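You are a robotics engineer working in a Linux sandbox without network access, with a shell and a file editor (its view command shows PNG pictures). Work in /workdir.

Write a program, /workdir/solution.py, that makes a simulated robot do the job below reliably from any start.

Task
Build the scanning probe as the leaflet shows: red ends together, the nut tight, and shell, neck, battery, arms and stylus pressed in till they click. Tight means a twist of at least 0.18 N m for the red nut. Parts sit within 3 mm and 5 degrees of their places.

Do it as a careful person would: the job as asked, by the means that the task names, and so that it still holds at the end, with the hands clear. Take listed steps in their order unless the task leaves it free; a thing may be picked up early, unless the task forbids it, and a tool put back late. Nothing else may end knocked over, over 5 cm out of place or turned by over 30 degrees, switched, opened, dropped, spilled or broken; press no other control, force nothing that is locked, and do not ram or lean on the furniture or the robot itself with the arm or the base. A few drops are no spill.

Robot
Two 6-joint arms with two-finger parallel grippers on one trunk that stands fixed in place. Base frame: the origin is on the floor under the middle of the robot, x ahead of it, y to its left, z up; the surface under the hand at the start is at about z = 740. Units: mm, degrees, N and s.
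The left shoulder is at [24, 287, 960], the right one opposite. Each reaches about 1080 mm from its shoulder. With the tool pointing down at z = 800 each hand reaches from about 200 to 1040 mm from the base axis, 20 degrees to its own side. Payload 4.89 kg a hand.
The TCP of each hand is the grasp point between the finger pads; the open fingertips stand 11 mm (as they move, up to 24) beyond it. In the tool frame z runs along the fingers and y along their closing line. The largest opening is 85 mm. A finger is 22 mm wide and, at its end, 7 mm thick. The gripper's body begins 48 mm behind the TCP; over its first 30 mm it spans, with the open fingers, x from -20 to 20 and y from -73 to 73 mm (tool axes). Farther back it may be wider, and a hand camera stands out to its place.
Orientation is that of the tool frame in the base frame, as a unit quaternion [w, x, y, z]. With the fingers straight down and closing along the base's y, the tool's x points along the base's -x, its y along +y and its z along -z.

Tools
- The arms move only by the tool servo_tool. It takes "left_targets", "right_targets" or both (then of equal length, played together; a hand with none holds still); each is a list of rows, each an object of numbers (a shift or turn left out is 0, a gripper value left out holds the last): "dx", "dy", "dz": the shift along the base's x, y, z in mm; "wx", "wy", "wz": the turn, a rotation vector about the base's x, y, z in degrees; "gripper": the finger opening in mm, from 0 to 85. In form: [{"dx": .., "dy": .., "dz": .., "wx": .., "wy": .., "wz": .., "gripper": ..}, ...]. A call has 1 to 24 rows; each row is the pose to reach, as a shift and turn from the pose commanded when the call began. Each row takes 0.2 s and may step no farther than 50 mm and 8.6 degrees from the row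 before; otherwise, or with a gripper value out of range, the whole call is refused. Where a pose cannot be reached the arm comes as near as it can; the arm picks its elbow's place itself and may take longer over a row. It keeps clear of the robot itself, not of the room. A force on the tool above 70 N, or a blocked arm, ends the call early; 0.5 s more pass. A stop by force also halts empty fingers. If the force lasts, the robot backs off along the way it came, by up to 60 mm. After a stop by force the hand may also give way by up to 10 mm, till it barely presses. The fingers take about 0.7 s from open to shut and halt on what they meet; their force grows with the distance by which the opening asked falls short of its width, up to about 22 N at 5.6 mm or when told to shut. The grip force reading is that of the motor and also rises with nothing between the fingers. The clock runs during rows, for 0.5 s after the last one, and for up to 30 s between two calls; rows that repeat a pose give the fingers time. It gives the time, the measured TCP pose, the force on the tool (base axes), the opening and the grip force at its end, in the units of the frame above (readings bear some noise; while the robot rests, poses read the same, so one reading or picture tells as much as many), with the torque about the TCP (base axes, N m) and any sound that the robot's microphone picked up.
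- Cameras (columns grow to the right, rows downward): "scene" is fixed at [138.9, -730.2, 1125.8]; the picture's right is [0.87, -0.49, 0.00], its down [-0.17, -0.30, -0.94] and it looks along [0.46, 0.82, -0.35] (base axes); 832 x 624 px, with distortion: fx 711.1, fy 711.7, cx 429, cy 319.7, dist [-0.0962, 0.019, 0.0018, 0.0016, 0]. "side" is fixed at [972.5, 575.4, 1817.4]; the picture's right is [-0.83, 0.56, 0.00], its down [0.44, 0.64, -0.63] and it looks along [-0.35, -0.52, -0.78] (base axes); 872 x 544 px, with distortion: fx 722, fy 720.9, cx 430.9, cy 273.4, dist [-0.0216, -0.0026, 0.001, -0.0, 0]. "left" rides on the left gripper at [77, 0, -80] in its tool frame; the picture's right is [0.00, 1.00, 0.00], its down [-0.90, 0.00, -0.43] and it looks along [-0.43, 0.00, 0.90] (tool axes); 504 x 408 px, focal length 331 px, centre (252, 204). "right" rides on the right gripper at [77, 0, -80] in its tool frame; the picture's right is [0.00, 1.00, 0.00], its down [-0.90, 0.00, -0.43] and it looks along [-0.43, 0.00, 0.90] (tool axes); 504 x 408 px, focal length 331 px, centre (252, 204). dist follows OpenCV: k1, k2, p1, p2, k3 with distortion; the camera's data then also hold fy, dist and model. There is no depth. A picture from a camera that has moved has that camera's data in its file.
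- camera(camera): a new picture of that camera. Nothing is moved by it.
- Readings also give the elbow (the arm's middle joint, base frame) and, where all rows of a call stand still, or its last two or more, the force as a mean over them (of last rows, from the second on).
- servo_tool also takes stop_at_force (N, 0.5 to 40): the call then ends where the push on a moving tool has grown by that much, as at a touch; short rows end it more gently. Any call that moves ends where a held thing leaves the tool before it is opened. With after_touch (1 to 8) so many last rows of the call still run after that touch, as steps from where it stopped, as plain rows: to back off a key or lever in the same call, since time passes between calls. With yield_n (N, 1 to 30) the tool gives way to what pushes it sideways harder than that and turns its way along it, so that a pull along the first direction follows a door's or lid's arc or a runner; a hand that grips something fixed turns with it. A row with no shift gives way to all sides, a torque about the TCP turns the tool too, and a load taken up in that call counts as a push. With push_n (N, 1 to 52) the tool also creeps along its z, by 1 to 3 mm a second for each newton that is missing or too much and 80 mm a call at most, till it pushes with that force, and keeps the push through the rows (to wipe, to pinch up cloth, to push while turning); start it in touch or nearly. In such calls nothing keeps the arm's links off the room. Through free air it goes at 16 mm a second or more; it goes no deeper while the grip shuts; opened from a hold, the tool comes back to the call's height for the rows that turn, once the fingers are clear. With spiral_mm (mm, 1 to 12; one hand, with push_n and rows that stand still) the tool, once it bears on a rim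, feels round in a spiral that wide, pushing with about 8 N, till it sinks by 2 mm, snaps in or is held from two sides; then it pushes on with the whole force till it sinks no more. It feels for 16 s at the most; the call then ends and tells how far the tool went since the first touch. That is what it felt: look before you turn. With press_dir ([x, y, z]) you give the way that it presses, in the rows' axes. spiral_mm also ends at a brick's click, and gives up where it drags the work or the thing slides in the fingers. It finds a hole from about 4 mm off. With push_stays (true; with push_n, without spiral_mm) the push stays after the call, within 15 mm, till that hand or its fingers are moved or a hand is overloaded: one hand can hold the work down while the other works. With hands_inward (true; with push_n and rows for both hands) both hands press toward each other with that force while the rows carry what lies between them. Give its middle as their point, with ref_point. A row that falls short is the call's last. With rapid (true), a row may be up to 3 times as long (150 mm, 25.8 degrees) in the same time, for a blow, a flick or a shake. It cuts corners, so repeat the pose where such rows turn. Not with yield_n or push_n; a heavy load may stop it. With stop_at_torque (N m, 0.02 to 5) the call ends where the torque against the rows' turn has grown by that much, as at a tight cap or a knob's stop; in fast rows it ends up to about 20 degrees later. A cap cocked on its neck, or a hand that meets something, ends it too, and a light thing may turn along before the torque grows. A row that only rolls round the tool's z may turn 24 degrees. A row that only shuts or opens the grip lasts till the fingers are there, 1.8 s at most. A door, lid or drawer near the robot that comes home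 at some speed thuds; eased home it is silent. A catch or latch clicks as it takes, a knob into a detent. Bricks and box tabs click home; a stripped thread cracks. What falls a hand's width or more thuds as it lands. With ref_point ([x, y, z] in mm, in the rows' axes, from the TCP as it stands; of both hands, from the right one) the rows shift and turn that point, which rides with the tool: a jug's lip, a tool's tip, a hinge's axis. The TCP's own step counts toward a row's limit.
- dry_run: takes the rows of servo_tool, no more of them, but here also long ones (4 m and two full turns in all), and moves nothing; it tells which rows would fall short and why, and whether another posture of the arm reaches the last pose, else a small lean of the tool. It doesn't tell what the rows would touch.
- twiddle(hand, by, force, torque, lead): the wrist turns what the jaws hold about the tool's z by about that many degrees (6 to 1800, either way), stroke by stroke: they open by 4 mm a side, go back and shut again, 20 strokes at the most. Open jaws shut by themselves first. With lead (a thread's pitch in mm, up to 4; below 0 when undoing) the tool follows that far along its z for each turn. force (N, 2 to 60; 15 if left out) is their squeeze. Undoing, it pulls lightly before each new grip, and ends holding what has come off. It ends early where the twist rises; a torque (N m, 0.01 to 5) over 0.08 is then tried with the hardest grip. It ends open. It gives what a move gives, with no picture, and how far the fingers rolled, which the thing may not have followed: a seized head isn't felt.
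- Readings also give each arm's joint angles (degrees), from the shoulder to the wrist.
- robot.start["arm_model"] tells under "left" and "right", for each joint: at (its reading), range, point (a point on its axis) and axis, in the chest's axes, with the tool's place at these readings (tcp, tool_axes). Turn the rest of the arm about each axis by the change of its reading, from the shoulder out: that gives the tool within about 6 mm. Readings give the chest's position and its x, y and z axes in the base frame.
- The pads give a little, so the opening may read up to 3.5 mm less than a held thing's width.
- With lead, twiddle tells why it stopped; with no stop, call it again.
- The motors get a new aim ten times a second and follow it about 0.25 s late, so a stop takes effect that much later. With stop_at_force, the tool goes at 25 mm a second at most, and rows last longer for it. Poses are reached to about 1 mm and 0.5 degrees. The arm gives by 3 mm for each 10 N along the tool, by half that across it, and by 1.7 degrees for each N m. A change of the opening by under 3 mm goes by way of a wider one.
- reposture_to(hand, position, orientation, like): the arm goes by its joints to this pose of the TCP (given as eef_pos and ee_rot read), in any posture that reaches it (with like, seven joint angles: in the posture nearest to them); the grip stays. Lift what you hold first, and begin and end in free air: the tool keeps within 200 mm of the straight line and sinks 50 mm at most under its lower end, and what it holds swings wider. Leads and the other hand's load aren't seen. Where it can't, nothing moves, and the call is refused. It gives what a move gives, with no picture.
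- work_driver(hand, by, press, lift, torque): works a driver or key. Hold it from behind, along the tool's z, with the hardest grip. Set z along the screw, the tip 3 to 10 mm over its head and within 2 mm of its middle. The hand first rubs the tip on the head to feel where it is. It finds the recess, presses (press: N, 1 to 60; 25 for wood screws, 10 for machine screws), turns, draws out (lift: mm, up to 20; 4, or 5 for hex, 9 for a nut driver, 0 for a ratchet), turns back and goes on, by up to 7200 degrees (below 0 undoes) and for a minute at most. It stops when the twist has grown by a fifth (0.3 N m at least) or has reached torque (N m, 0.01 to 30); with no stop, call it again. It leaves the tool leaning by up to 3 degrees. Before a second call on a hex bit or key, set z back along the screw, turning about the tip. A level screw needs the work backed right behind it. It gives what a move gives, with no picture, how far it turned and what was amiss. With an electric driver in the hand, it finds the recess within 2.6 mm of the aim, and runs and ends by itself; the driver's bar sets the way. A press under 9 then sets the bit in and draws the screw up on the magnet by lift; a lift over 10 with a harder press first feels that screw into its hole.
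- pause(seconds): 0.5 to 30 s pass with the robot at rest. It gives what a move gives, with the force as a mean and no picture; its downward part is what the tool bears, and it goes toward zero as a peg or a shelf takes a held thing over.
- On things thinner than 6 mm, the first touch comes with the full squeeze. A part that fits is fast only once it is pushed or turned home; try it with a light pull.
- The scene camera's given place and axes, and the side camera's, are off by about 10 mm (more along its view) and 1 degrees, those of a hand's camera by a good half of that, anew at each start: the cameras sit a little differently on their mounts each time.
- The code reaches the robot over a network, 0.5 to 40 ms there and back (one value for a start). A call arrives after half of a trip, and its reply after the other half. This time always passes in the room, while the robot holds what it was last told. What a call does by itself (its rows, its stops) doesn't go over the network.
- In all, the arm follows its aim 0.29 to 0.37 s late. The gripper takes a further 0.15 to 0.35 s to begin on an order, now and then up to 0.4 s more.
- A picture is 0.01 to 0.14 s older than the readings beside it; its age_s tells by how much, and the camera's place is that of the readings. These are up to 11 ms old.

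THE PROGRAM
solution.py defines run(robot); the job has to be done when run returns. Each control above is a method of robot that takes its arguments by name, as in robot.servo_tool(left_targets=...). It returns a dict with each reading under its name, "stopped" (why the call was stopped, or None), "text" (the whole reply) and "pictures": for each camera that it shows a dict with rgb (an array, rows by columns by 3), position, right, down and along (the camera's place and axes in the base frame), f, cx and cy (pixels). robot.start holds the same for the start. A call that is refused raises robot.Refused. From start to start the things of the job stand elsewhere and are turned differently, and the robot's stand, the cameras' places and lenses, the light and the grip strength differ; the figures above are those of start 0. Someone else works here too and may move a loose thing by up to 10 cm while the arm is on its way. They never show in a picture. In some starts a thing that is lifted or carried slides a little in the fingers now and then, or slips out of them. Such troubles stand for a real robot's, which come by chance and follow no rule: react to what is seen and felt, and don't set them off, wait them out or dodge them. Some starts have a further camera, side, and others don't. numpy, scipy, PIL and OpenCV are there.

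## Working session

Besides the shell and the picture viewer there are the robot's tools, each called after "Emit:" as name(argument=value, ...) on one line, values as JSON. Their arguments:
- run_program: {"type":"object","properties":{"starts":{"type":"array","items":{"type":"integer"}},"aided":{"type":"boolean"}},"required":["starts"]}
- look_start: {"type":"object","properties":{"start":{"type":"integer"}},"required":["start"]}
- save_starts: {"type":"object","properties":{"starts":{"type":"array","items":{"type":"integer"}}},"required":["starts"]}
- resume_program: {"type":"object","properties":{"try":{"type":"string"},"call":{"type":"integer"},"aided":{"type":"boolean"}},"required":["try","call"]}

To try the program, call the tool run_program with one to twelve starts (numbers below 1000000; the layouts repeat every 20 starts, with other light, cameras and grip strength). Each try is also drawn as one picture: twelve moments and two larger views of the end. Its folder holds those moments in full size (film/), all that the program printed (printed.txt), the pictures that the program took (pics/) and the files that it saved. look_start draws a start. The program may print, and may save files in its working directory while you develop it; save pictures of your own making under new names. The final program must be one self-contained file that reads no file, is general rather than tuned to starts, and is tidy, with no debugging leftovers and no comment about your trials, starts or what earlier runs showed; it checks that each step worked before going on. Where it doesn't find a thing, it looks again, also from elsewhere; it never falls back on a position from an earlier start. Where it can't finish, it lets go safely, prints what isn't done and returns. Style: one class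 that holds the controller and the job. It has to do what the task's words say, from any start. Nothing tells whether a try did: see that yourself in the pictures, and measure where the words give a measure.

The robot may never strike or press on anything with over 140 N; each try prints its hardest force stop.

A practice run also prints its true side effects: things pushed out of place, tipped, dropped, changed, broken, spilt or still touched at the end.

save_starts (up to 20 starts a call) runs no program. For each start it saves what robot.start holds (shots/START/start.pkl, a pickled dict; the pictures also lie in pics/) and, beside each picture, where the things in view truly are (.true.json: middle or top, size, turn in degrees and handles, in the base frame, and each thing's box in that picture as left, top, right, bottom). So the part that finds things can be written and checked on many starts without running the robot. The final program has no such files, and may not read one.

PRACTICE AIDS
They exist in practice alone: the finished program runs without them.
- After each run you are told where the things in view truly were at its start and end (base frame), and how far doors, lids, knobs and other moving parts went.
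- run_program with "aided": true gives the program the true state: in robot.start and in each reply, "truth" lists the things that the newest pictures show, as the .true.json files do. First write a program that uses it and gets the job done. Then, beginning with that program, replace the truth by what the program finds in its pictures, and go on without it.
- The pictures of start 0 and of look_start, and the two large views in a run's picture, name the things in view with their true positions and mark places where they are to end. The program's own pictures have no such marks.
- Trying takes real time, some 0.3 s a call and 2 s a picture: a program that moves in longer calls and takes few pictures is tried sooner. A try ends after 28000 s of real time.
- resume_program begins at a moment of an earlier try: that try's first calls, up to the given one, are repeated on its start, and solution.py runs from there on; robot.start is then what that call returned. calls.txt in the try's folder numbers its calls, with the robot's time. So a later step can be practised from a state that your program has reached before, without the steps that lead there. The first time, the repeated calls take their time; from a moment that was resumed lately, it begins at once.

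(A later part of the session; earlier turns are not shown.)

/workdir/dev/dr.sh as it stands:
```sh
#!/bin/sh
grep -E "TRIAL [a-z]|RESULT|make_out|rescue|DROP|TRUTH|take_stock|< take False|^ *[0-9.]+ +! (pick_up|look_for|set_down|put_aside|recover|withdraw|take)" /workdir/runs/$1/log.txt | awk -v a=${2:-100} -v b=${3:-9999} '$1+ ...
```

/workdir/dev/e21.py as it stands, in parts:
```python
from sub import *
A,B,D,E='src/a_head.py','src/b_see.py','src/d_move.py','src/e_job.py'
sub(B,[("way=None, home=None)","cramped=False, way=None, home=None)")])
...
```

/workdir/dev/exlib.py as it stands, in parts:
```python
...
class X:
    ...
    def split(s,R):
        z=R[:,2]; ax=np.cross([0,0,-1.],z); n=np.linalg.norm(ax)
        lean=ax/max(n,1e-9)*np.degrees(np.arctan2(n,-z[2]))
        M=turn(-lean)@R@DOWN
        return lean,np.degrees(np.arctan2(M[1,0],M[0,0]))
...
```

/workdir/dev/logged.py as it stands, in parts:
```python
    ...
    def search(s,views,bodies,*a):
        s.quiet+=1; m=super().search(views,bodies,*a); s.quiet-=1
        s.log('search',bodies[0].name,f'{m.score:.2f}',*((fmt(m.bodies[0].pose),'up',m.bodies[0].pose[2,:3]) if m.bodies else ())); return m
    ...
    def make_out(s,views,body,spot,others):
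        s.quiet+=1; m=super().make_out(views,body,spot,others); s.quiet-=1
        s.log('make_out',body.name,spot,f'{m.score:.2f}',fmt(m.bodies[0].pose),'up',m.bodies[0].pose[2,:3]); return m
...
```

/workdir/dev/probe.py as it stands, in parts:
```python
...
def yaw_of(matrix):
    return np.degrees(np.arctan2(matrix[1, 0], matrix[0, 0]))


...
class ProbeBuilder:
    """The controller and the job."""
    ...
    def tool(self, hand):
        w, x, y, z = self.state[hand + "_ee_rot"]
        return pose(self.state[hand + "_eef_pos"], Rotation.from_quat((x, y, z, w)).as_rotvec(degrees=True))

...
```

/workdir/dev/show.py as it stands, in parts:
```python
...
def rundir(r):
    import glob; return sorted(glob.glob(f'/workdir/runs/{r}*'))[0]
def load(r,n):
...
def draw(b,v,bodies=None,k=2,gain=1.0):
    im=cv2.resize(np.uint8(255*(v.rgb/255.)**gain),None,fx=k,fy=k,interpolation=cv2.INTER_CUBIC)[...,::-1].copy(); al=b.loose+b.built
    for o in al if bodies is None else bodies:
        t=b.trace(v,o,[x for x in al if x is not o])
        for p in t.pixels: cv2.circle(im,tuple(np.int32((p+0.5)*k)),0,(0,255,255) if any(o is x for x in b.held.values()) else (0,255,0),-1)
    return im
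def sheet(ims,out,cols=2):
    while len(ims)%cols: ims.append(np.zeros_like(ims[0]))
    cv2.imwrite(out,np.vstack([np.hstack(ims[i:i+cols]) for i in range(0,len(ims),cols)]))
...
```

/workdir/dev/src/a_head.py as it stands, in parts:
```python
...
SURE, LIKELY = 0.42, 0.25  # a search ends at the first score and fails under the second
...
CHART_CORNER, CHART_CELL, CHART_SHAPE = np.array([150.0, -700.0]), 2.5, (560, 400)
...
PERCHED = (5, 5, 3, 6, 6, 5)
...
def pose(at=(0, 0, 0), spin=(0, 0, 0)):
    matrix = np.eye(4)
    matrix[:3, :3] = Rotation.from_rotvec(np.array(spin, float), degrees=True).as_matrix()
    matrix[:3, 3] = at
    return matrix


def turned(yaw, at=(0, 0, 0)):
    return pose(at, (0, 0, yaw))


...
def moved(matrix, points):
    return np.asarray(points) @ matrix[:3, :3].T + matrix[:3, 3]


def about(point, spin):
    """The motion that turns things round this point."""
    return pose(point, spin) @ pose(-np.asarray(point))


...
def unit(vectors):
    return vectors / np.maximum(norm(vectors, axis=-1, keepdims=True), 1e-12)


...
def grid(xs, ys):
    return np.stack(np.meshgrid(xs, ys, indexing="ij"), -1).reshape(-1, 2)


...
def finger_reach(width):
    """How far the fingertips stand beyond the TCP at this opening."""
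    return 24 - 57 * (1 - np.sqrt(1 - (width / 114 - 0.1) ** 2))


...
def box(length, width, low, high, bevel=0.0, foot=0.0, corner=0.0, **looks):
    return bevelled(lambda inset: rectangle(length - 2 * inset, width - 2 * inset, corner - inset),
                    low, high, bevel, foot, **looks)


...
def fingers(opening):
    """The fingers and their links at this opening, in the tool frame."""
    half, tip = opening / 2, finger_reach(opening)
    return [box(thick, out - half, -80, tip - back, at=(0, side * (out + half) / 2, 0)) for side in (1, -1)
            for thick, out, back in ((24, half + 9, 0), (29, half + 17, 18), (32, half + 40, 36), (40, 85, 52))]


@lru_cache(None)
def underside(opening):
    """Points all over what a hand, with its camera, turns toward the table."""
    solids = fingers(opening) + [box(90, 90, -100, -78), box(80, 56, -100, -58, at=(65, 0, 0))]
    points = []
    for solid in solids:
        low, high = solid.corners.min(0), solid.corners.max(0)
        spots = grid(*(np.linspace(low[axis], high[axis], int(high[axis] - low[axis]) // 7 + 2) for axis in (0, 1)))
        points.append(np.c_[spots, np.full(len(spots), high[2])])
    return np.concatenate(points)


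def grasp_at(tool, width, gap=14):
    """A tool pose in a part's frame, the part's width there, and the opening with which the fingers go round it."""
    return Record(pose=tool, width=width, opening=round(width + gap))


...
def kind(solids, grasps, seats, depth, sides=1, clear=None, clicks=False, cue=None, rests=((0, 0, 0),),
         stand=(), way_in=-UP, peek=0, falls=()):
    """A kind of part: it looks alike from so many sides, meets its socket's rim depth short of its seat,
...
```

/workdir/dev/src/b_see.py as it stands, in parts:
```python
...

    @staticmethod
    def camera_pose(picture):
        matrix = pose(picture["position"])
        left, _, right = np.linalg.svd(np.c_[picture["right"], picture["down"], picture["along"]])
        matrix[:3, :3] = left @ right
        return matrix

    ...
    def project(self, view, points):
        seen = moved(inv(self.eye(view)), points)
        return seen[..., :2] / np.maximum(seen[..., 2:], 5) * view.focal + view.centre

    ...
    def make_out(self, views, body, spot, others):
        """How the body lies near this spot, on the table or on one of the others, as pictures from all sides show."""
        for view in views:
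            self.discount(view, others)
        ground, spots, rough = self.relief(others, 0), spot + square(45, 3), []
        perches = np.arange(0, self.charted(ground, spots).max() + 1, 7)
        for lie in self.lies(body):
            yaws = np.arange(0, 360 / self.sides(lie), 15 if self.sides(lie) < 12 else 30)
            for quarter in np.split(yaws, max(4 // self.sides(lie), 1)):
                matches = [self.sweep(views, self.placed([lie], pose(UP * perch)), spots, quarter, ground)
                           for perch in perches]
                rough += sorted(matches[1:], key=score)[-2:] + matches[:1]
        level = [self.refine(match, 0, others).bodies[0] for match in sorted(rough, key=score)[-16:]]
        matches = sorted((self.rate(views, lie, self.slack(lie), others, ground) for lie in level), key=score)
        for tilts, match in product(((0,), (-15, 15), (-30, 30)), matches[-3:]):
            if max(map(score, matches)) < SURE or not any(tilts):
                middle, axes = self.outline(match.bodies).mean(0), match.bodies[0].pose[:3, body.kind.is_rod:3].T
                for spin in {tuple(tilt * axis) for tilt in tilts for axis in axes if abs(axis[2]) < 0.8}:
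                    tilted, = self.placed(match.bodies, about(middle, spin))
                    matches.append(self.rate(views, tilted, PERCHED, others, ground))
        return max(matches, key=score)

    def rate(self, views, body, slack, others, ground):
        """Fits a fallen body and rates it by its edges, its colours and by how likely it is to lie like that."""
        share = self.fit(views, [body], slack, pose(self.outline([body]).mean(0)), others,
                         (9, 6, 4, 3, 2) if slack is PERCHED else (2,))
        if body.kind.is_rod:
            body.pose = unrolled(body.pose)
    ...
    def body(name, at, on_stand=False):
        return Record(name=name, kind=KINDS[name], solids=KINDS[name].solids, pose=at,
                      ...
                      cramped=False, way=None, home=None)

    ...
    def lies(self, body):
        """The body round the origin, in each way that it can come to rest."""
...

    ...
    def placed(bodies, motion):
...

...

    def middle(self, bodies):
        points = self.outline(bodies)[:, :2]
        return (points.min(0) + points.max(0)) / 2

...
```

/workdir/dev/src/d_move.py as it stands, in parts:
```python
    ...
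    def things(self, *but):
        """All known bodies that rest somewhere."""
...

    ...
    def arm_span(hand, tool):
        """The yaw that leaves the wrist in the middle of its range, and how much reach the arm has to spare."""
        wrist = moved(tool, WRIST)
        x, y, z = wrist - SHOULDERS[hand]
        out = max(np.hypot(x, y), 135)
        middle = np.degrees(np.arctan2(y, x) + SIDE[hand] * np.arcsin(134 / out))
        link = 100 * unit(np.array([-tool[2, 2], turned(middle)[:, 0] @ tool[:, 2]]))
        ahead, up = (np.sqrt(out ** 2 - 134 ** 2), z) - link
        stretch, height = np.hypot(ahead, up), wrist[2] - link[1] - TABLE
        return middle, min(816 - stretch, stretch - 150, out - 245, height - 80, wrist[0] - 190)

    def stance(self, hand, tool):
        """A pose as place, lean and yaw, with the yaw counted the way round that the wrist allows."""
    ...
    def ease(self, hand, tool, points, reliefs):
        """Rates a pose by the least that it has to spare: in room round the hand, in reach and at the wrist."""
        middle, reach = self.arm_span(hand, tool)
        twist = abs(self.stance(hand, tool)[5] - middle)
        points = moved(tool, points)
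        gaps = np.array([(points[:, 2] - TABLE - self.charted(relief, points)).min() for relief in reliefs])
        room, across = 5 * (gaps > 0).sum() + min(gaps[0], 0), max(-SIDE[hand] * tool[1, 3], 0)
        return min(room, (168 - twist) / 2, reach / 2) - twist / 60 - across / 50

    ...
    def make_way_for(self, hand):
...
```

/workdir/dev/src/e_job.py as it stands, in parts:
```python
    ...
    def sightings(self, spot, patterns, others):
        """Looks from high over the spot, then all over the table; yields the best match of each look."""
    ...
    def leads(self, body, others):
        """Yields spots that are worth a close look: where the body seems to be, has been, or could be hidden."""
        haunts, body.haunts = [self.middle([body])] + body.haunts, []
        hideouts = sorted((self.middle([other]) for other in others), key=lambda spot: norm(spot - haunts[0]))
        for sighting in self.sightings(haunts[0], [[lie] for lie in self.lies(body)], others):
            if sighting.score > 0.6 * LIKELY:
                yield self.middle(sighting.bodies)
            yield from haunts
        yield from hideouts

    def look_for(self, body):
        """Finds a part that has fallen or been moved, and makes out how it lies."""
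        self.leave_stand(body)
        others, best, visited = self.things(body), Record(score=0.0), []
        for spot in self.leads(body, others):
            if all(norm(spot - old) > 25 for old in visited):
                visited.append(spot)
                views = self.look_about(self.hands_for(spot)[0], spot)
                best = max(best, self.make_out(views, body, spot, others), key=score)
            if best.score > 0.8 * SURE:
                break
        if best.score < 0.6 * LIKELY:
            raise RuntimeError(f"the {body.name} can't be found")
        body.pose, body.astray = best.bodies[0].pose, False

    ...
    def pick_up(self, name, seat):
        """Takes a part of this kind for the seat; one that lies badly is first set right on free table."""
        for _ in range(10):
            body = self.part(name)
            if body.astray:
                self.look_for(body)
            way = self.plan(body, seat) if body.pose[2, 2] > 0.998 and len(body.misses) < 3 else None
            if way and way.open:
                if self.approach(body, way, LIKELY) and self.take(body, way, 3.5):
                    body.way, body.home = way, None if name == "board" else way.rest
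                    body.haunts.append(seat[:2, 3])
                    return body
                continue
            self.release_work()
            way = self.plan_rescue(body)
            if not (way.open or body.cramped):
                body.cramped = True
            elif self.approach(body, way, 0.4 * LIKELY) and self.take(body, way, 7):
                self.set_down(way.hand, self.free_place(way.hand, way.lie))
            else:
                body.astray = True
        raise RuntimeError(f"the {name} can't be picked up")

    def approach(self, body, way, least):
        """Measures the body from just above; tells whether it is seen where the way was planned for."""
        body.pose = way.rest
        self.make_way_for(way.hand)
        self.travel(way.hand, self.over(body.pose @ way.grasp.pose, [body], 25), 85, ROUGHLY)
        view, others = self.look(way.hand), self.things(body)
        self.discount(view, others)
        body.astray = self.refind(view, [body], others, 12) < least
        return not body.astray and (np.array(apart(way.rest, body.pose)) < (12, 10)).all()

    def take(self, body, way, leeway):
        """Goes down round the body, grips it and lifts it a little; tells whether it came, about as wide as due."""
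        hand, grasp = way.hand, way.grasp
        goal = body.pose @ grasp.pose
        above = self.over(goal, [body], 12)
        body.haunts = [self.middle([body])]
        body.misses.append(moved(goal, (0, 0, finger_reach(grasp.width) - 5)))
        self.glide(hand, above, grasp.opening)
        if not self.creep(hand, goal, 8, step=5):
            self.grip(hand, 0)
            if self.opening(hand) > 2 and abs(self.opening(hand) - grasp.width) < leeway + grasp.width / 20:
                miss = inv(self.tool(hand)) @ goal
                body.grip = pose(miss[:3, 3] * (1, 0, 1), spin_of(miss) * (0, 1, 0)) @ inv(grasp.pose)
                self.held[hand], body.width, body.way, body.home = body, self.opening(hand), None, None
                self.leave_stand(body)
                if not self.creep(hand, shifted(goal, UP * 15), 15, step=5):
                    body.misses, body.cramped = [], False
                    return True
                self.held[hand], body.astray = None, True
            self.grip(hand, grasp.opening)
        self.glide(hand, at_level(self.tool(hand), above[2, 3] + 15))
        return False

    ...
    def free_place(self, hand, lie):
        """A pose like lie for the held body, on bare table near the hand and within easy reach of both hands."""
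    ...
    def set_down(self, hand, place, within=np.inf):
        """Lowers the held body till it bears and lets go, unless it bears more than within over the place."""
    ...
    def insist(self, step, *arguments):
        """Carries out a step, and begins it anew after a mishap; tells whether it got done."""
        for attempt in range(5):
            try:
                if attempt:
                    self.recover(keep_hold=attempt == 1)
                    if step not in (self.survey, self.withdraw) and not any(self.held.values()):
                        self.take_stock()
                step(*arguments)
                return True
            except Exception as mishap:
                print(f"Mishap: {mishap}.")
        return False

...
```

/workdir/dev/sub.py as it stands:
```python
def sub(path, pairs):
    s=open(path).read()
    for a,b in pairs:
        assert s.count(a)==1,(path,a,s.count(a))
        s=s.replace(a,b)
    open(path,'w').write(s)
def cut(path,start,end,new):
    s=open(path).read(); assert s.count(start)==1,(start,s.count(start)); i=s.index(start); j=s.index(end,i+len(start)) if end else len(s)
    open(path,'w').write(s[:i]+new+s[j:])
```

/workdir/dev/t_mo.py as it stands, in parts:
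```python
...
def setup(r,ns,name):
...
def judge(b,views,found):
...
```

```bash
cd /workdir/dev; cat > e23.py <<'EOF'
from sub import *
A,B,D,E='src/a_head.py','src/b_see.py','src/d_move.py','src/e_job.py'
cut(A,"def underside(opening):","def grasp_at",'''def underside(opening):
    """Points all over what a hand, with its camera, turns toward the table, and up the walls of its bulk."""
    bulk, points = [box(90, 90, -200, -78), box(80, 56, -110, -58, at=(65, 0, 0))], []
    for solid in fingers(opening) + bulk:
        low, high = solid.corners.min(0), solid.corners.max(0)
        spots = grid(*(np.linspace(low[axis], high[axis], int(high[axis] - low[axis]) // 7 + 2) for axis in (0, 1)))
        rim = spots[((spots == low[:2]) | (spots == high[:2])).any(1)]
        points.append(np.c_[spots, np.full(len(spots), high[2])])
        points += [np.c_[rim, np.full(len(rim), z)] for z in np.arange(low[2], high[2] - 9, 20) if solid in bulk]
    return np.concatenate(points)


''')
sub(D,[('''        return middle, min(816 - stretch, stretch - 150, out - 245, height - 80, wrist[0] - 190)
''','''        from_trunk = norm(wrist[:2]) - 250 - 200 * norm(tool[:2, 2])
        return middle, min(816 - stretch, stretch - 150, out - 260, height - 80, wrist[0] - 190, from_trunk)
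'''),
('''        twist = abs(self.stance(hand, tool)[5] - middle)
''','''        outward = unit(np.cross(tool[:3, 2], turned(middle)[:3, 1]))
        twist = max(abs(self.stance(hand, tool)[5] - middle), np.degrees(np.arccos(-0.9999 * tool[:3, 0] @ outward)))
'''),
])
sub(E,[("        body.misses.append(moved(goal, (0, 0, finger_reach(grasp.width) - 5)))\n",""),
('''        body.pose = way.rest
        self.make_way_for(way.hand)
''','''        body.pose = way.rest
        body.misses.append(moved(body.pose @ way.grasp.pose, (0, 0, finger_reach(way.grasp.width) - 5)))
        self.make_way_for(way.hand)
'''),
('''            elif self.approach(body, way, 0.4 * LIKELY) and self.take(body, way, 7):
                self.set_down(way.hand, self.free_place(way.hand, way.lie))
            else:
                body.astray = True
''','''                continue
            if self.approach(body, way, 0.4 * LIKELY) and self.take(body, way, 7):
                self.set_down(way.hand, self.free_place(way.hand, way.lie))
            body.astray = True
'''),
("for attempt in range(5):","for attempt in range(7):"),
('''        for sighting in self.sightings(haunts[0], [[lie] for lie in self.lies(body)], others):
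            if sighting.score > 0.6 * LIKELY:
                yield self.middle(sighting.bodies)
            yield from haunts
        yield from hideouts
''','''        for sighting in self.sightings(haunts[0], [[lie] for lie in self.lies(body)], others):
            if sighting.score > 0.6 * LIKELY:
                yield self.middle(sighting.bodies)
            yield from haunts
        yield from hideouts
'''),
("            if best.score > 0.8 * SURE:\n                break\n","            if best.score > SURE - 0.04 * min(len(visited), 5):\n                break\n"),
])
sub(B,[('''                    matches.append(self.rate(views, tilted, PERCHED, others, ground))
        return max(matches, key=score)
''','''                    matches.append(self.rate(views, tilted, PERCHED, others, ground))
        best = max(matches, key=score).bodies
        for step in (-8, -4, 0, 4, 8) if body.kind.sides == 1 else ():
            ahead, _, upward = best[0].pose[:3, :3].T
            reversed_, = self.placed(best, pose(step * ahead) @ about(self.centre(best[0]), 180 * upward))
            matches.append(self.rate(views, reversed_, PERCHED, others, ground))
        return max(matches, key=score)
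'''),
('''    def middle(self, bodies):''','''    @staticmethod
    def centre(body):
        corners = np.concatenate([solid.corners for solid in body.solids])
        return moved(body.pose, (corners.min(0) + corners.max(0)) / 2)

    def middle(self, bodies):'''),
])
EOF
python3 e23.py && sh mk.sh && cat >> t_reach.py <<'EOF'
print('---'); B=ProbeBuilder.__new__(ProbeBuilder); rel=[np.zeros(CHART_SHAPE)]*5; n=0
for (T,sp,tw,txt),r in zip(R,rows):
    e=B.ease('right',T,np.array([[0,0,-100.]]),rel); n+=e<0 and not r[0]
    if r[0] and e>0: print(round(e),r[2],r[3],r[10])
print(n,len(underside(30)))
EOF
python3 t_reach.py | sed -n '/---/,$p'; cat t_mo.py
```

```text
---
0 [ 502. -508.  762.] [ 335. -468.  933.] joint 6 at its end (1 is at the shoulder 3.0
2 [ 397. -471.  960.] [ 397. -471. 1202.] joint 6 at its end (1 is at the shoulder 3.0
92 1094
"""Replays every logged make_out with the current code."""
from show import *
import glob,re,time
np.set_printoptions(precision=1,suppress=True,linewidth=200)
NAMES=dict(base='base',laser='laser',camera='camera',board='board',hub='hub',shell='shell',neck='neck',battery='grey',nut='nut',stylus='stylus',arm='arm')
def cases(pat):
    for f in sorted(glob.glob(f'/workdir/runs/{pat}/log.txt')):
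        r=f.split('/')[-2]; looks=[]; count={}
        for l in open(f):
            if m:=re.search(r'LOOK (\d+)',l): looks.append(int(m[1]))
            if m:=re.search(r'make_out (\w+) \[([^\]]*)\] (\S+)',l):
                count[m[1]]=count.get(m[1],0)+1
                if count[m[1]]<=int(os.environ.get('MAX',3)): yield r,looks[-3:],m[1],np.array(m[2].split(),float),m[3]
def setup(r,ns,name):
    vs=[load(r,n) for n in ns]; b=vs[-1][0]; views=[v for _,v in vs]
    first=load(r,15)[0]
    for o in first.loose:
        if o.stand and not any(p.stand and apart(p.pose,o.pose)[0]<8 for p in b.loose): b.leave_stand(o)
    body=next(o for o in b.loose if o.name==name and not o.stand)
    return b,views,body
def judge(b,views,found):
    ts=[t for v in views for t in v.truth if NAMES[found.name] in t['name'] and 'carton' not in t['name']]
    c=np.concatenate([s.corners for s in found.solids]); mid=moved(found.pose,(c.min(0)+c.max(0))/2)
    if not ts: return 'not in view',mid
    t=min(ts,key=lambda t:norm(t['centre']-mid)); axis=found.pose[2,0] if found.kind.way_in[0] else found.pose[2,2]
    return f"true {np.array(t['centre'])} tilt {t['tilt']} | off {norm(t['centre']-mid):.1f} tilt {np.degrees(np.arccos(np.clip(axis,-1,1))):.0f}",mid
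if __name__=='__main__':
  for r,ns,name,spot,old in cases(sys.argv[1]):
    if len(sys.argv)>2 and name not in sys.argv[2:]: continue
    b,views,body=setup(r,ns,name); t=time.time(); m=b.make_out(views,body,spot,b.things(body))
    print(r[-4:],ns[0],name,spot.round(),old,f'-> {m.score:.2f}',judge(b,views,m.bodies[0])[0],f'{time.time()-t:.0f}s',flush=True)
```

```bash
cd /workdir/dev; sed -i 's/(168 - twist) \/ 2/(165 - twist) \/ 2/' src/d_move.py; sh mk.sh; cat > t_mo3.py <<'EOF'
"""t_mo3.py run:time ... replays the make_out at these times"""
from t_mo import *
def at(r,t):
    looks=[]
    for l in open(f'{rundir(r)}/log.txt'):
        if m:=re.search(r'LOOK (\d+)',l): looks.append(int(m[1]))
        if (m:=re.search(r'make_out (\w+) \[([^\]]*)\] (\S+)',l)) and abs(float(l.split()[0])-t)<1: return looks[-3:],m[1],np.array(m[2].split(),float),m[3]
if __name__=='__main__':
  ims=[]
  for x in sys.argv[1:]:
    r,t=x.split(':'); ns,name,spot,old=at(r,float(t)); b,views,body=setup(r,ns,name); t0=time.time(); m=b.make_out(views,body,spot,b.things(body)); o=m.bodies[0]
    print(x,ns[0],name,spot.round(),old,f'-> {m.score:.2f}',o.pose[:3,3],round(yaw_of(o.pose)),judge(b,views,o)[0],f'{time.time()-t0:.0f}s',flush=True)
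    for v in views:
        im=draw(b,v,[o],k=2,gain=0.75); c=np.int32(b.project(v,b.centre(o))*2); c=np.clip(c,210,[1008-210,816-210]); ims.append(im[c[1]-210:c[1]+210,c[0]-210:c[0]+210])
  sheet(ims,'/tmp/m.png',3)
EOF
OMP_NUM_THREADS=1 python3 t_mo3.py 021_start6002:199.3 021_start6006:994.6 021_start6006:203.7
```

```text
021_start6002:199.3 27 arm [690. -53.] 0.22 -> 0.43 [732.2 -45.3 744.8] 9 true [689. -52. 758.] tilt 73 | off 0.4 tilt 107 8s
021_start6006:994.6 127 arm [ 846. -204.] 0.26 -> 0.27 [ 795.8 -205.5  773.8] -180 true [ 843. -205.  758.] tilt 75 | off 4.5 tilt 73 8s
021_start6006:203.7 28 arm [778. -96.] 0.32 -> 0.33 [ 824.  -154.7  777.1] -69 true [ 808. -113.  764.] tilt 104 | off 2.1 tilt 76 8s
```

View /tmp/m.png

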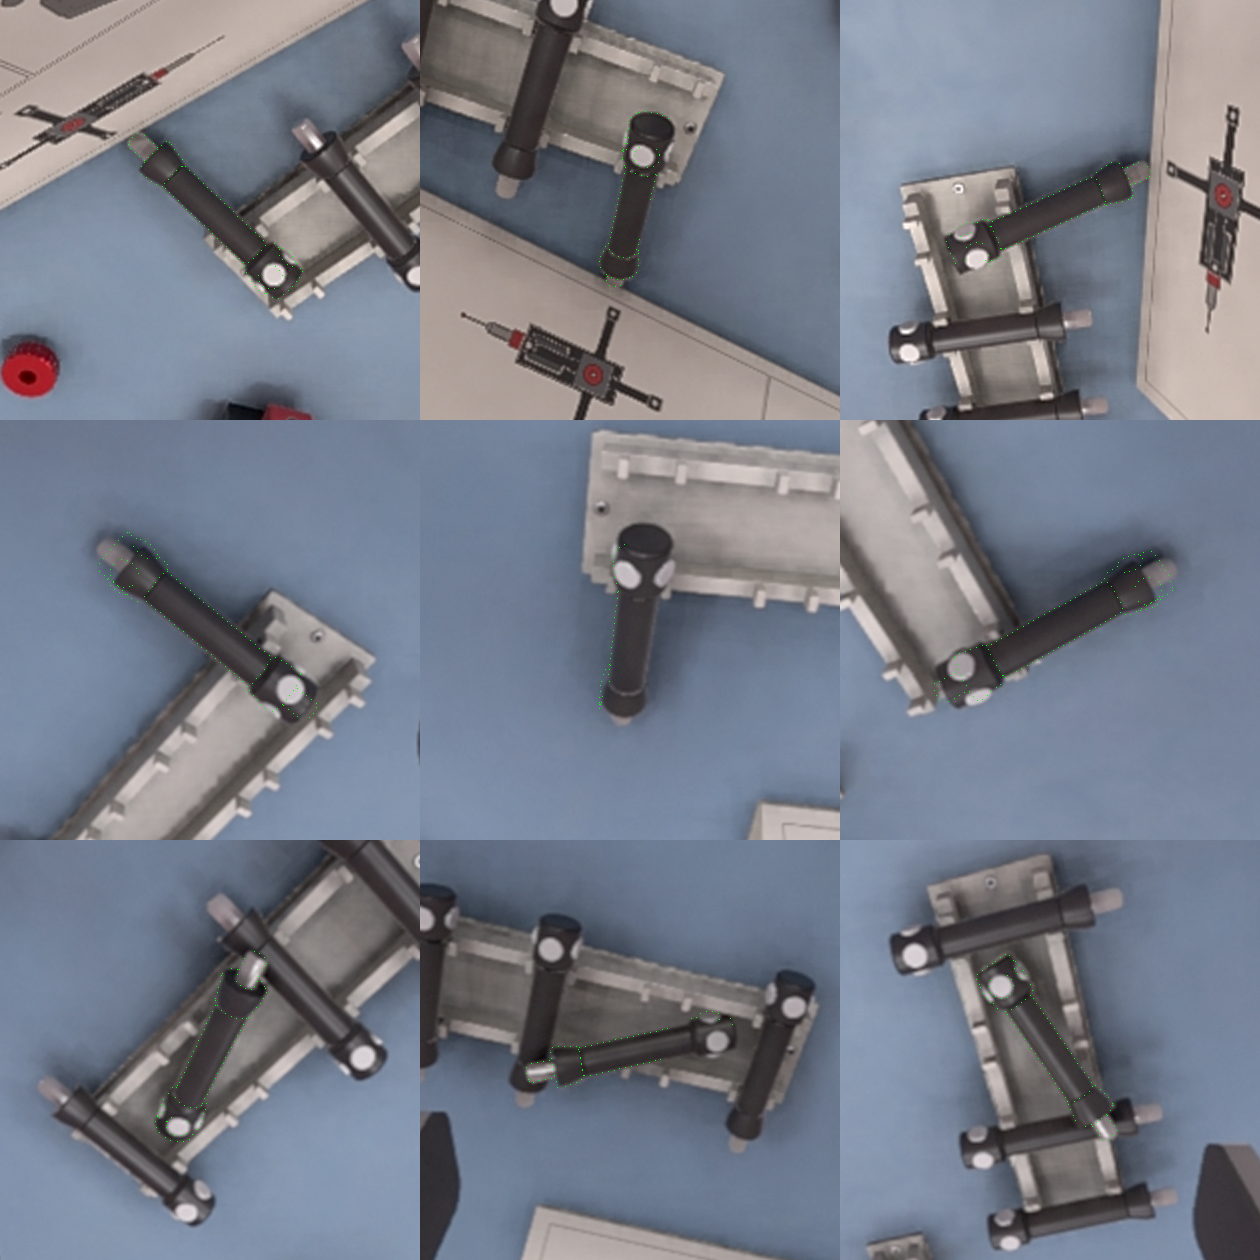

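```bash
cd /workdir/runs; awk '$1+0>=669 && $1+0<=684 || $1+0>=734 && $1+0<=756' 021_start6000/log.txt | sed 's/  */ /g' | grep -v " fit " | cut -c1-170 | tail -32; python3 - <<'EOF'
import pickle,glob
for n in range(100,112):
    d=pickle.load(open(f'021_start6000/v{n:03d}.pkl','rb')); print(n,d['state']['time'],[(t['centre'],t['yaw'],t['tilt']) for t in d['truth'] if 'stylus' in t['name']])
EOF
```

```text
 669.8 > approach stylus 0.25
 671.5 . r [500.3 274.4 876.2] [ 0. -30.4 69.7] n5 gNone err [-1.5 -0.8 0.3] 0.0 F [0.5 0.3 0.4] T [0.02, 0.02, -0.03] w 26.5 
 675.8 . r [ 538.1 -336. 875.5] [ 0. -39.3 0.2] n18 g85 err [-0.7 0.2 -0.4] 0.3 F [-0.1 -0.6 0.2] T [0.01, 0.0, 0.03] w 84.9 
 677.4 . r [ 539.3 -336.1 813.2] [ 0. -39.3 0.2] n5 g85 err [0.5 0.1 0.6] 0.3 F [0.4 0.2 0.5] T [0.02, 0.05, 0.01] w 84.9 
 677.4 TRUTH target arm [507. 286. 749.] -20.0 tilt 90
 677.4 LOOK 94 right
 677.4 refind 94 stylus 0.84 [ 573.8 -335.6 764.2] y0.1 d [ 0.3 0.5 -0. ] [-0. 0. 0.]
 677.4 < approach True
 677.4 > take stylus 3.5
 679.6 . r [ 539.9 -335.6 800.3] [ -0.2 -39.7 0.2] n4 g30 err [0.8 0.1 0.7] 0.3 F [-0.3 0.3 0.4] T [0.03, -0.01, -0.04] w 29.7 
 681.2 . r [ 540.5 -335. 786. ] [ -0.2 -39.7 0.2] n5 gNone err [ 1.4 0.7 -0.2] 0.3 F [ 0.3 -0.2 -0.1] T [-0.03, 0.01, 0.02] w 29.7 force=8.0
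 682.6 . r [ 540.4 -334.9 786. ] [ -0.2 -39.7 0.2] n1 g0 err [ 1.3 0.8 -0.2] 0.3 F [-0.1 0.2 0.1] T [-0.01, 0.02, 0.0] w 15.9 
 734.0 . r [ 558.9 -289.4 869.5] [ -0.1 0.1 -124.8] n19 g85 err [ 0.5 0.6 -0.5] 0.2 F [-0.6 0.5 0. ] T [0.0, -0.02, 0.0] w 85.3 
 734.0 LOOK 106 right
 734.0 make_out stylus [ 532.6 -326.9] 0.42 [ 573.3 -334.8 764.7] y0.3 up [0. 0. 1.]
 734.0 > pick_up stylus
 734.0 plan stylus right 10.5 [ 573.3 -334.8 764.7] y0.3 [410. -51.4 790. ] y90.0
 734.0 > approach stylus 0.25
 744.3 . r [ 548.4 -311.9 841.2] [ 0. -20. -62.7] n14 g85 err [-0.1 0.5 -0.3] 0.4 F [-0.2 0.3 0.5] T [0.0, -0.02, -0.01] w 85.3 
 747.8 . r [ 538.2 -335.1 812.9] [ 0.1 -39.4 0.4] n14 g85 err [-0.4 -0.1 -0.2] 0.3 F [-0.1 0.6 0.7] T [0.03, -0.01, 0.02] w 85.3 
 747.8 LOOK 107 right
 747.8 refind 107 stylus 0.77 [ 572.5 -334.7 764.7] y0.2 d [-0.8 0.2 -0. ] [-0. 0. -0.1]
 747.8 < approach True
 747.8 > take stylus 3.5
 749.4 . r [ 538. -335. 799.2] [ 0.1 -39.4 0.4] n4 g30 err [ 0.2 -0.2 -0.9] 0.3 F [ 0.4 0.4 -0.3] T [-0.03, 0.0, -0.01] w 30.1 
 751.0 . r [ 537.9 -335.3 786.5] [ 0.1 -39.4 0.4] n5 gNone err [ 0.1 -0.5 -0.1] 0.3 F [ 0.1 0.1 -0.2] T [0.02, 0.01, -0.01] w 30.1 force=8.0
 752.2 . r [ 537.8 -335.3 786.4] [ 0. -39.4 0.2] n1 g0 err [-0. -0.5 -0.2] 0.3 F [ 0.1 -0.4 0.2] T [0.37, 0.04, 0.53] w 22.8 
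 753.5 . r [ 537.9 -335.3 786.4] [ 0. -39.4 0.2] n1 g30 err [ 0.1 -0.5 -0.2] 0.3 F [ 0.3 -0.1 -0.1] T [0.02, -0.02, 0.0] w 30.4 
 754.9 . r [ 538.1 -335.1 815.2] [ 0. -39.4 0.2] n4 gNone err [0.2 0.2 0.1] 0.0 F [0.9 0.9 0.6] T [0.01, 0.01, -0.01] w 30.4 
 754.9 < take False
 754.9 plan stylus right 10.5 [ 572.5 -334.7 764.7] y0.2 [410. -51.4 790. ] y90.0
 754.9 > approach stylus 0.25
100 711.2 [([534.0, -335.0, 764.0], -90.0, 90)]
101 713.7 [([534.0, -335.0, 764.0], -90.0, 90)]
102 716.1 [([534.0, -335.0, 764.0], -90.0, 90)]
103 719.6 [([534.0, -335.0, 764.0], -90.0, 90)]
104 725.0 [([534.0, -335.0, 764.0], -90.0, 90)]
105 729.5 [([534.0, -335.0, 764.0], -90.0, 90)]
106 734.0 [([534.0, -335.0, 764.0], -90.0, 90)]
107 747.8 [([534.0, -335.0, 764.0], -90.0, 90)]
108 756.4 [([534.0, -335.0, 764.0], -90.0, 90)]
109 766.8 [([534.0, -335.0, 764.0], -90.0, 90)]
110 776.4 [([534.0, -335.0, 764.0], -90.0, 90)]
111 805.5 [([372.0, -180.0, 748.0], -70.0, 90)]
```

Emit:
run_program(starts=[7001,7003,7008,7011], aided=true)

```text
start 7001: the program ran to its end; ended at 3640 s after 1432 calls; force stops 0; side effects: none; picture: runs/023_start7001/film.png
truly, at the start (base frame, mm): scanner base middle [597.0, 24.0, 755.0], turned 88.0 degrees; laser module middle [672.0, 101.0, 755.0], turned 78.0 degrees; camera module middle [502.0, -78.0, 755.0], turned -62.0 degrees; circuit board middle [540.0, 252.0, 759.0], turned -90.0 degrees; target hub middle [523.0, 38.0, 751.0], turned 103.0 degrees; scanner shell middle [665.0, 217.0, 765.0], turned -138.0 degrees; scanner neck middle [671.0, -32.0, 790.0], turned 169.0 degrees; grey battery middle [499.0, 187.0, 753.0], turned -123.0 degrees; red nut middle [729.0, -82.0, 748.0], turned 90.0 degrees; probe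 stylus middle [534.0, -286.0, 764.0], turned -90.0 degrees; target arm middle [652.0, -105.0, 763.0], turned -90.0 degrees; target arm middle [652.0, -155.0, 763.0], turned -90.0 degrees; target arm middle [652.0, -206.0, 763.0], turned -90.0 degrees; target arm middle [652.0, -256.0, 763.0], turned -90.0 degrees; module carton middle [850.0, -420.0, 770.0], turned -95.0 degrees; battery carton middle [830.0, 430.0, 770.0], turned -84.0 degrees
truly, at the end (base frame, mm): scanner base middle [400.0, 60.0, 755.0], turned -90.0 degrees; laser module middle [683.0, 108.0, 755.0], turned 80.0 degrees; camera module middle [427.0, -33.0, 755.0], turned -79.0 degrees; circuit board middle [540.0, 252.0, 759.0], turned -90.0 degrees; target hub middle [521.0, 39.0, 751.0], turned 102.0 degrees; scanner shell middle [665.0, 217.0, 765.0], turned -138.0 degrees; scanner neck middle [625.0, 0.0, 790.0], turned 21.0 degrees; grey battery middle [498.0, 186.0, 753.0], turned -119.0 degrees; red nut middle [598.0, -238.0, 753.0], turned -52.0 degrees; probe stylus middle [534.0, -286.0, 764.0], turned -90.0 degrees; target arm middle [651.0, -105.0, 763.0], turned -89.0 degrees; target arm middle [652.0, -155.0, 763.0], turned -90.0 degrees; target arm middle [652.0, -206.0, 763.0], turned -90.0 degrees; target arm middle [652.0, -255.0, 763.0], turned -89.0 degrees; module carton middle [850.0, -420.0, 770.0], turned -95.0 degrees; scanner leaflet middle [912.0, 30.0, 873.0], turned -103.0 degrees
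Mishap: the camera has slipped.
Mishap: the neck has slipped.
Mishap: the battery has slipped.
Mishap: the laser has slipped.
Mishap: the nut has slipped.
Mishap: the nut can't be picked up.
Mishap: the nut can't be picked up.
Mishap: the nut can't be picked up.
Mishap: the nut can't be picked up.
Mishap: the nut can't be picked up.
Mishap: the nut can't be picked up.
camera:1/0 neck:0/0 battery:1/0 laser:1/0 nut:FAIL
t 3639.7 real 3371 built 1 {} twist 0.0

start 7003: the program ran to its end; ended at 1113 s after 536 calls; force stops 0; side effects: none; picture: runs/023_start7003/film.png
truly, at the start (base frame, mm): scanner base middle [589.0, -49.0, 755.0], turned -103.0 degrees; laser module middle [858.0, 94.0, 755.0], turned -162.0 degrees; camera module middle [764.0, 208.0, 755.0], turned 162.0 degrees; circuit board middle [690.0, 352.0, 759.0], turned -90.0 degrees; target hub middle [686.0, 137.0, 751.0], turned -49.0 degrees; scanner shell middle [827.0, 376.0, 765.0], turned 98.0 degrees; scanner neck middle [902.0, 206.0, 790.0], turned 75.0 degrees; grey battery middle [537.0, 192.0, 753.0], turned -156.0 degrees; red nut middle [774.0, 87.0, 748.0], turned -30.0 degrees; probe stylus middle [684.0, -186.0, 764.0], turned -90.0 degrees; target arm middle [802.0, -5.0, 763.0], turned -90.0 degrees; target arm middle [802.0, -55.0, 763.0], turned -90.0 degrees; target arm middle [802.0, -106.0, 763.0], turned -90.0 degrees; target arm middle [802.0, -156.0, 763.0], turned -90.0 degrees
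truly, at the end (base frame, mm): scanner base middle [490.0, 71.0, 755.0], turned -90.0 degrees; laser module middle [610.0, 226.0, 755.0], turned -36.0 degrees; camera module middle [460.0, 271.0, 755.0], turned -135.0 degrees; circuit board middle [609.0, -76.0, 756.0], turned -90.0 degrees; target hub middle [682.0, 140.0, 751.0], turned -45.0 degrees; scanner shell middle [827.0, 373.0, 765.0], turned 99.0 degrees; scanner neck middle [670.0, 14.0, 790.0], turned -120.0 degrees; grey battery middle [535.0, 193.0, 753.0], turned -141.0 degrees; red nut middle [773.0, 89.0, 748.0], turned -31.0 degrees; probe stylus middle [684.0, -186.0, 764.0], turned -90.0 degrees; target arm middle [802.0, -5.0, 763.0], turned -90.0 degrees; target arm middle [802.0, -55.0, 763.0], turned -90.0 degrees; target arm middle [802.0, -106.0, 763.0], turned -90.0 degrees; target arm middle [802.0, -156.0, 763.0], turned -90.0 degrees; scanner leaflet middle [1044.0, 72.0, 873.0], turned -90.0 degrees
Mishap: the battery has slipped.
Mishap: the shell has slipped.
Mishap: the neck has slipped.
Mishap: the board has slipped.
Mishap: the camera has slipped.
Mishap: the laser has slipped.
Mishap: the hub has slipped.
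battery:1/0 shell:0/0 nut:0/0 neck:1/1 board:1/0 camera:1/0 laser:0/1 hub:1/0
t 1113.4 real 1147 built 1 {} twist 0.0

start 7008: the program ran to its end; ended at 4021 s after 1761 calls; force stops 0; side effects: none; picture: runs/023_start7008/film.png
truly, at the start (base frame, mm): scanner base middle [479.0, -128.0, 755.0], turned -28.0 degrees; laser module middle [689.0, 229.0, 755.0], turned 145.0 degrees; camera module middle [410.0, 207.0, 755.0], turned -11.0 degrees; circuit board middle [540.0, 252.0, 759.0], turned -90.0 degrees; target hub middle [545.0, -392.0, 751.0], turned 136.0 degrees; scanner shell middle [467.0, 360.0, 765.0], turned -150.0 degrees; scanner neck middle [550.0, -17.0, 790.0], turned -166.0 degrees; grey battery middle [553.0, 68.0, 753.0], turned 156.0 degrees; red nut middle [418.0, 124.0, 748.0], turned 156.0 degrees; probe stylus middle [534.0, -286.0, 764.0], turned -90.0 degrees; target arm middle [652.0, -104.0, 763.0], turned -90.0 degrees; target arm middle [652.0, -154.0, 763.0], turned -90.0 degrees; target arm middle [652.0, -206.0, 763.0], turned -90.0 degrees; target arm middle [652.0, -256.0, 763.0], turned -90.0 degrees; module carton middle [850.0, -420.0, 770.0], turned -95.0 degrees; scanner leaflet middle [917.0, 23.0, 873.0], turned -94.0 degrees
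truly, at the end (base frame, mm): scanner base middle [680.0, 80.0, 755.0], turned -91.0 degrees; laser module middle [445.0, 316.0, 755.0], turned 88.0 degrees; camera module middle [432.0, 194.0, 755.0], turned -4.0 degrees; circuit board middle [628.0, 89.0, 742.0], turned -162.0 degrees; target hub middle [478.0, 97.0, 751.0], turned -125.0 degrees; scanner shell middle [422.0, -152.0, 765.0], turned -10.0 degrees; scanner neck middle [535.0, -45.0, 790.0], turned 77.0 degrees; grey battery middle [563.0, 64.0, 753.0], turned 153.0 degrees; red nut middle [469.0, 123.0, 770.0], turned 160.0 degrees; probe stylus middle [534.0, -286.0, 764.0], turned -90.0 degrees; target arm middle [653.0, -105.0, 763.0], turned -90.0 degrees; target arm middle [652.0, -154.0, 763.0], turned -90.0 degrees; target arm middle [652.0, -206.0, 763.0], turned -90.0 degrees; target arm middle [652.0, -256.0, 763.0], turned -90.0 degrees; scanner leaflet middle [917.0, 23.0, 873.0], turned -94.0 degrees; battery carton middle [830.0, 430.0, 770.0], turned -84.0 degrees
Mishap: the hub has slipped.
Mishap: the hub has slipped.
Mishap: the neck has slipped.
Mishap: the camera has slipped.
Mishap: the shell has slipped.
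Mishap: the nut has slipped.
Mishap: the laser has slipped.
Mishap: the battery has slipped.
Mishap: the board has slipped.
Mishap: the board can't be picked up.
Mishap: the board can't be picked up.
Mishap: the board can't be picked up.
Mishap: the board can't be picked up.
Mishap: the board can't be picked up.
Mishap: the board can't be picked up.
hub:0/0 hub:1/1 neck:1/0 camera:0/1 shell:1/0 nut:1/0 laser:0/0 battery:0/0 board:FAIL
t 4021.2 real 3937 built 1 {'thud': 1} twist 0.0

start 7011: the program ran to its end; ended at 1082 s after 514 calls; force stops 0; side effects: none; picture: runs/023_start7011/film.png
truly, at the start (base frame, mm): scanner base middle [444.0, 26.0, 755.0], turned 45.0 degrees; laser module middle [692.0, 81.0, 755.0], turned 73.0 degrees; camera module middle [551.0, 101.0, 755.0], turned -76.0 degrees; circuit board middle [540.0, 252.0, 759.0], turned -90.0 degrees; target hub middle [555.0, 16.0, 751.0], turned 0.0 degrees; scanner shell middle [666.0, 310.0, 765.0], turned 30.0 degrees; scanner neck middle [385.0, -177.0, 790.0], turned -120.0 degrees; grey battery middle [635.0, 74.0, 753.0], turned -72.0 degrees; red nut middle [736.0, -5.0, 748.0], turned 11.0 degrees; probe stylus middle [534.0, -286.0, 764.0], turned -90.0 degrees; target arm middle [652.0, -105.0, 763.0], turned -90.0 degrees; target arm middle [652.0, -155.0, 763.0], turned -90.0 degrees; target arm middle [652.0, -206.0, 763.0], turned -90.0 degrees; target arm middle [652.0, -256.0, 763.0], turned -90.0 degrees; module carton middle [850.0, -420.0, 770.0], turned -95.0 degrees; scanner leaflet middle [912.0, 9.0, 873.0], turned -92.0 degrees
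truly, at the end (base frame, mm): scanner base middle [430.0, 110.0, 755.0], turned 90.0 degrees; laser module middle [430.0, 301.0, 755.0], turned -93.0 degrees; camera module middle [551.0, 101.0, 755.0], turned -75.0 degrees; circuit board middle [460.0, -75.0, 756.0], turned -131.0 degrees; target hub middle [552.0, 22.0, 751.0], turned 5.0 degrees; scanner shell middle [663.0, 304.0, 765.0], turned 27.0 degrees; scanner neck middle [610.0, 165.0, 790.0], turned 7.0 degrees; grey battery middle [669.0, 76.0, 753.0], turned -113.0 degrees; red nut middle [429.0, -150.0, 748.0], turned 3.0 degrees; probe stylus middle [534.0, -286.0, 764.0], turned -90.0 degrees; target arm middle [652.0, -105.0, 763.0], turned -90.0 degrees; target arm middle [652.0, -155.0, 763.0], turned -90.0 degrees; target arm middle [652.0, -206.0, 763.0], turned -90.0 degrees; target arm middle [652.0, -256.0, 763.0], turned -90.0 degrees
Mishap: the laser has slipped.
Mishap: the neck has slipped.
Mishap: the battery has slipped.
Mishap: the hub has slipped.
Mishap: the shell has slipped.
Mishap: the nut has slipped.
board:0/0 laser:0/0 camera:1/0 neck:1/0 battery:0/0 hub:1/0 shell:1/0 nut:0/0
t 1081.8 real 1129 built 1 {} twist 0.0
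```

```bash
cd /workdir/runs; t=$(grep "TRIAL nut" 023_start7001/log.txt | awk '{print int($1)}'); ../dev/dr.sh 023_start7001 $t $((t+480)) | head -42; echo; t=$(grep "TRIAL board" 023_start7008/log.txt | awk '{print int($1)}'); ../dev/dr.sh 023_start7008 $t $((t+400)) | head -36
```

```text
 625.2 TRIAL nut {np.str_('nut'): [4.807342190678752]}
 643.6 DROP nut z 147
 650.1 > take_stock
 657.7 TRUTH red nut [597 -237 754.] -52.0 tilt 90
 705.4 make_out nut [596 -234.1] 0.53 [604.2 -231.8 753.6] y-50.5 up [-0 1 0.]
 705.4 rescue nut right 248.7 [604.2 -231.8 753.6] y-50.5 up [-0 1 0.] -> [1 -0 -0.] at [590 -227.9 753.6] w 17 31
 733.9 < take False
 757.6 make_out nut [596.2 -239.1] 0.54 [604.5 -231.9 753.6] y-51.2 up [-0 1 0.]
 757.6 rescue nut right 248.7 [604.5 -231.9 753.6] y-51.2 up [-0 1 0.] -> [1 0 -0.] at [590.4 -227.8 753.6] w 17 31
 781.9 < take False
 805.5 make_out nut [596.6 -238.7] 0.55 [604.4 -231.8 753.6] y-51.1 up [-0 1 0.]
 805.5 rescue nut right 248.7 [604.4 -231.8 753.6] y-51.1 up [-0 1 0.] -> [1 -0 -0.] at [590.3 -227.7 753.6] w 17 31
 829.5 < take False
 852.8 make_out nut [596.9 -238.5] 0.50 [604.3 -231.9 754.6] y-51.8 up [0 1 -0.]
 852.8 rescue nut right 248.6 [604.3 -231.9 754.6] y-51.8 up [0 1 -0.] -> [1 -0 0.] at [590.2 -227.7 754.2] w 17 31
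 878.1 < take False
 901.3 make_out nut [596.2 -239.2] 0.54 [604.5 -231.9 753.6] y-51.7 up [-0 1 0.]
 901.3 rescue nut right 248.7 [604.5 -231.9 753.6] y-51.7 up [-0 1 0.] -> [1 -0 0.] at [590.5 -227.7 753.6] w 17 31
 925.8 < take False
 949.2 make_out nut [596.2 -239.] 0.56 [604.5 -231.9 753.6] y-51.5 up [-0 1 0.]
 949.2 rescue nut right 248.7 [604.5 -231.9 753.6] y-51.5 up [-0 1 0.] -> [1 -0 -0.] at [590.4 -227.8 753.6] w 17 31
 972.9 < take False
 996.0 make_out nut [597.3 -238.6] 0.49 [604.1 -231.8 753.6] y-50.3 up [-0 1 0.]
 996.0 rescue nut right 248.7 [604.1 -231.8 753.6] y-50.3 up [-0 1 0.] -> [1 0 -0.] at [590 -227.9 753.6] w 17 31
1019.7 < take False
1042.9 make_out nut [597.7 -238.4] 0.54 [604.3 -232 753.6] y-51.3 up [-0 1 0.]
1042.9 rescue nut right 248.7 [604.3 -232 753.6] y-51.3 up [-0 1 0.] -> [1 0 0.] at [590.3 -227.9 753.6] w 17 31
1067.2 < take False
1090.6 make_out nut [595.9 -239.] 0.54 [604.3 -231.6 753.6] y-51.3 up [-0 1 0.]
1090.6 rescue nut right 248.7 [604.3 -231.6 753.6] y-51.3 up [-0 1 0.] -> [1 -0 0.] at [590.3 -227.5 753.6] w 17 31

1369.6 TRIAL board {np.str_('board'): [3.8763963448508036]}
1380.0 DROP board z 87
1385.8 > take_stock
1390.3 TRUTH circuit board [628 89 742.] -162.0 tilt 90
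1432.8 make_out board [627.9 90.] 0.54 [641.5 80.8 742.2] y-43.5 up [-1 0 -0.]
1432.8 rescue board left 299.4 [641.5 80.8 742.2] y-43.5 up [-1 0 -0.] -> [0 -0 1.] at [641.5 80.8 742.2] w 34 48
1457.4 < take False
1476.8 make_out board [627.8 89.4] 0.49 [641.6 81 742.2] y125.1 up [-1 -0 0.]
1476.8 rescue board left 299.4 [641.6 81 742.2] y125.1 up [-1 -0 0.] -> [-0 0 1.] at [641.6 81 742.2] w 34 48
1500.3 < take False
1519.7 make_out board [627.8 89.2] 0.51 [641.5 81.1 742.2] y-89.5 up [-1 0 -0.]
1519.7 rescue board left 299.4 [641.5 81.1 742.2] y-89.5 up [-1 0 -0.] -> [-0 0 1.] at [641.5 81.1 742.2] w 34 48
1541.7 < take False
1561.0 make_out board [627.8 90.1] 0.54 [641.5 81 742.2] y-50.8 up [-1 0 -0.]
1561.0 rescue board left 299.4 [641.5 81 742.2] y-50.8 up [-1 0 -0.] -> [-0 -0 1.] at [641.5 81 742.2] w 34 48
1584.3 < take False
1603.7 make_out board [627.7 90.3] 0.52 [641.8 81.2 742.3] y-173.6 up [-1 0 0.]
1603.7 rescue board left 299.4 [641.8 81.2 742.3] y-173.6 up [-1 0 0.] -> [-0 -0 1.] at [641.8 81.2 742.3] w 34 48
1626.5 < take False
1645.8 make_out board [627.4 89.4] 0.52 [641.6 81.1 742.2] y179.4 up [-1 0 0.]
1645.8 rescue board left 299.4 [641.6 81.1 742.2] y179.4 up [-1 0 0.] -> [-0 0 1.] at [641.6 81.1 742.2] w 34 48
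1668.7 < take False
1687.9 make_out board [627.6 89.] 0.50 [641.6 81 742.2] y-148.5 up [-1 0 0.]
1687.9 rescue board left 299.4 [641.6 81 742.2] y-148.5 up [-1 0 0.] -> [-0 0 1.] at [641.6 81 742.2] w 34 48
1711.3 < take False
1730.5 make_out board [627.5 89.8] 0.56 [641.6 81.1 742.2] y-40.5 up [-1 0 -0.]
1730.5 rescue board left 299.4 [641.6 81.1 742.2] y-40.5 up [-1 0 -0.] -> [0 0 1.] at [641.6 81.1 742.2] w 34 48
1752.5 < take False
```

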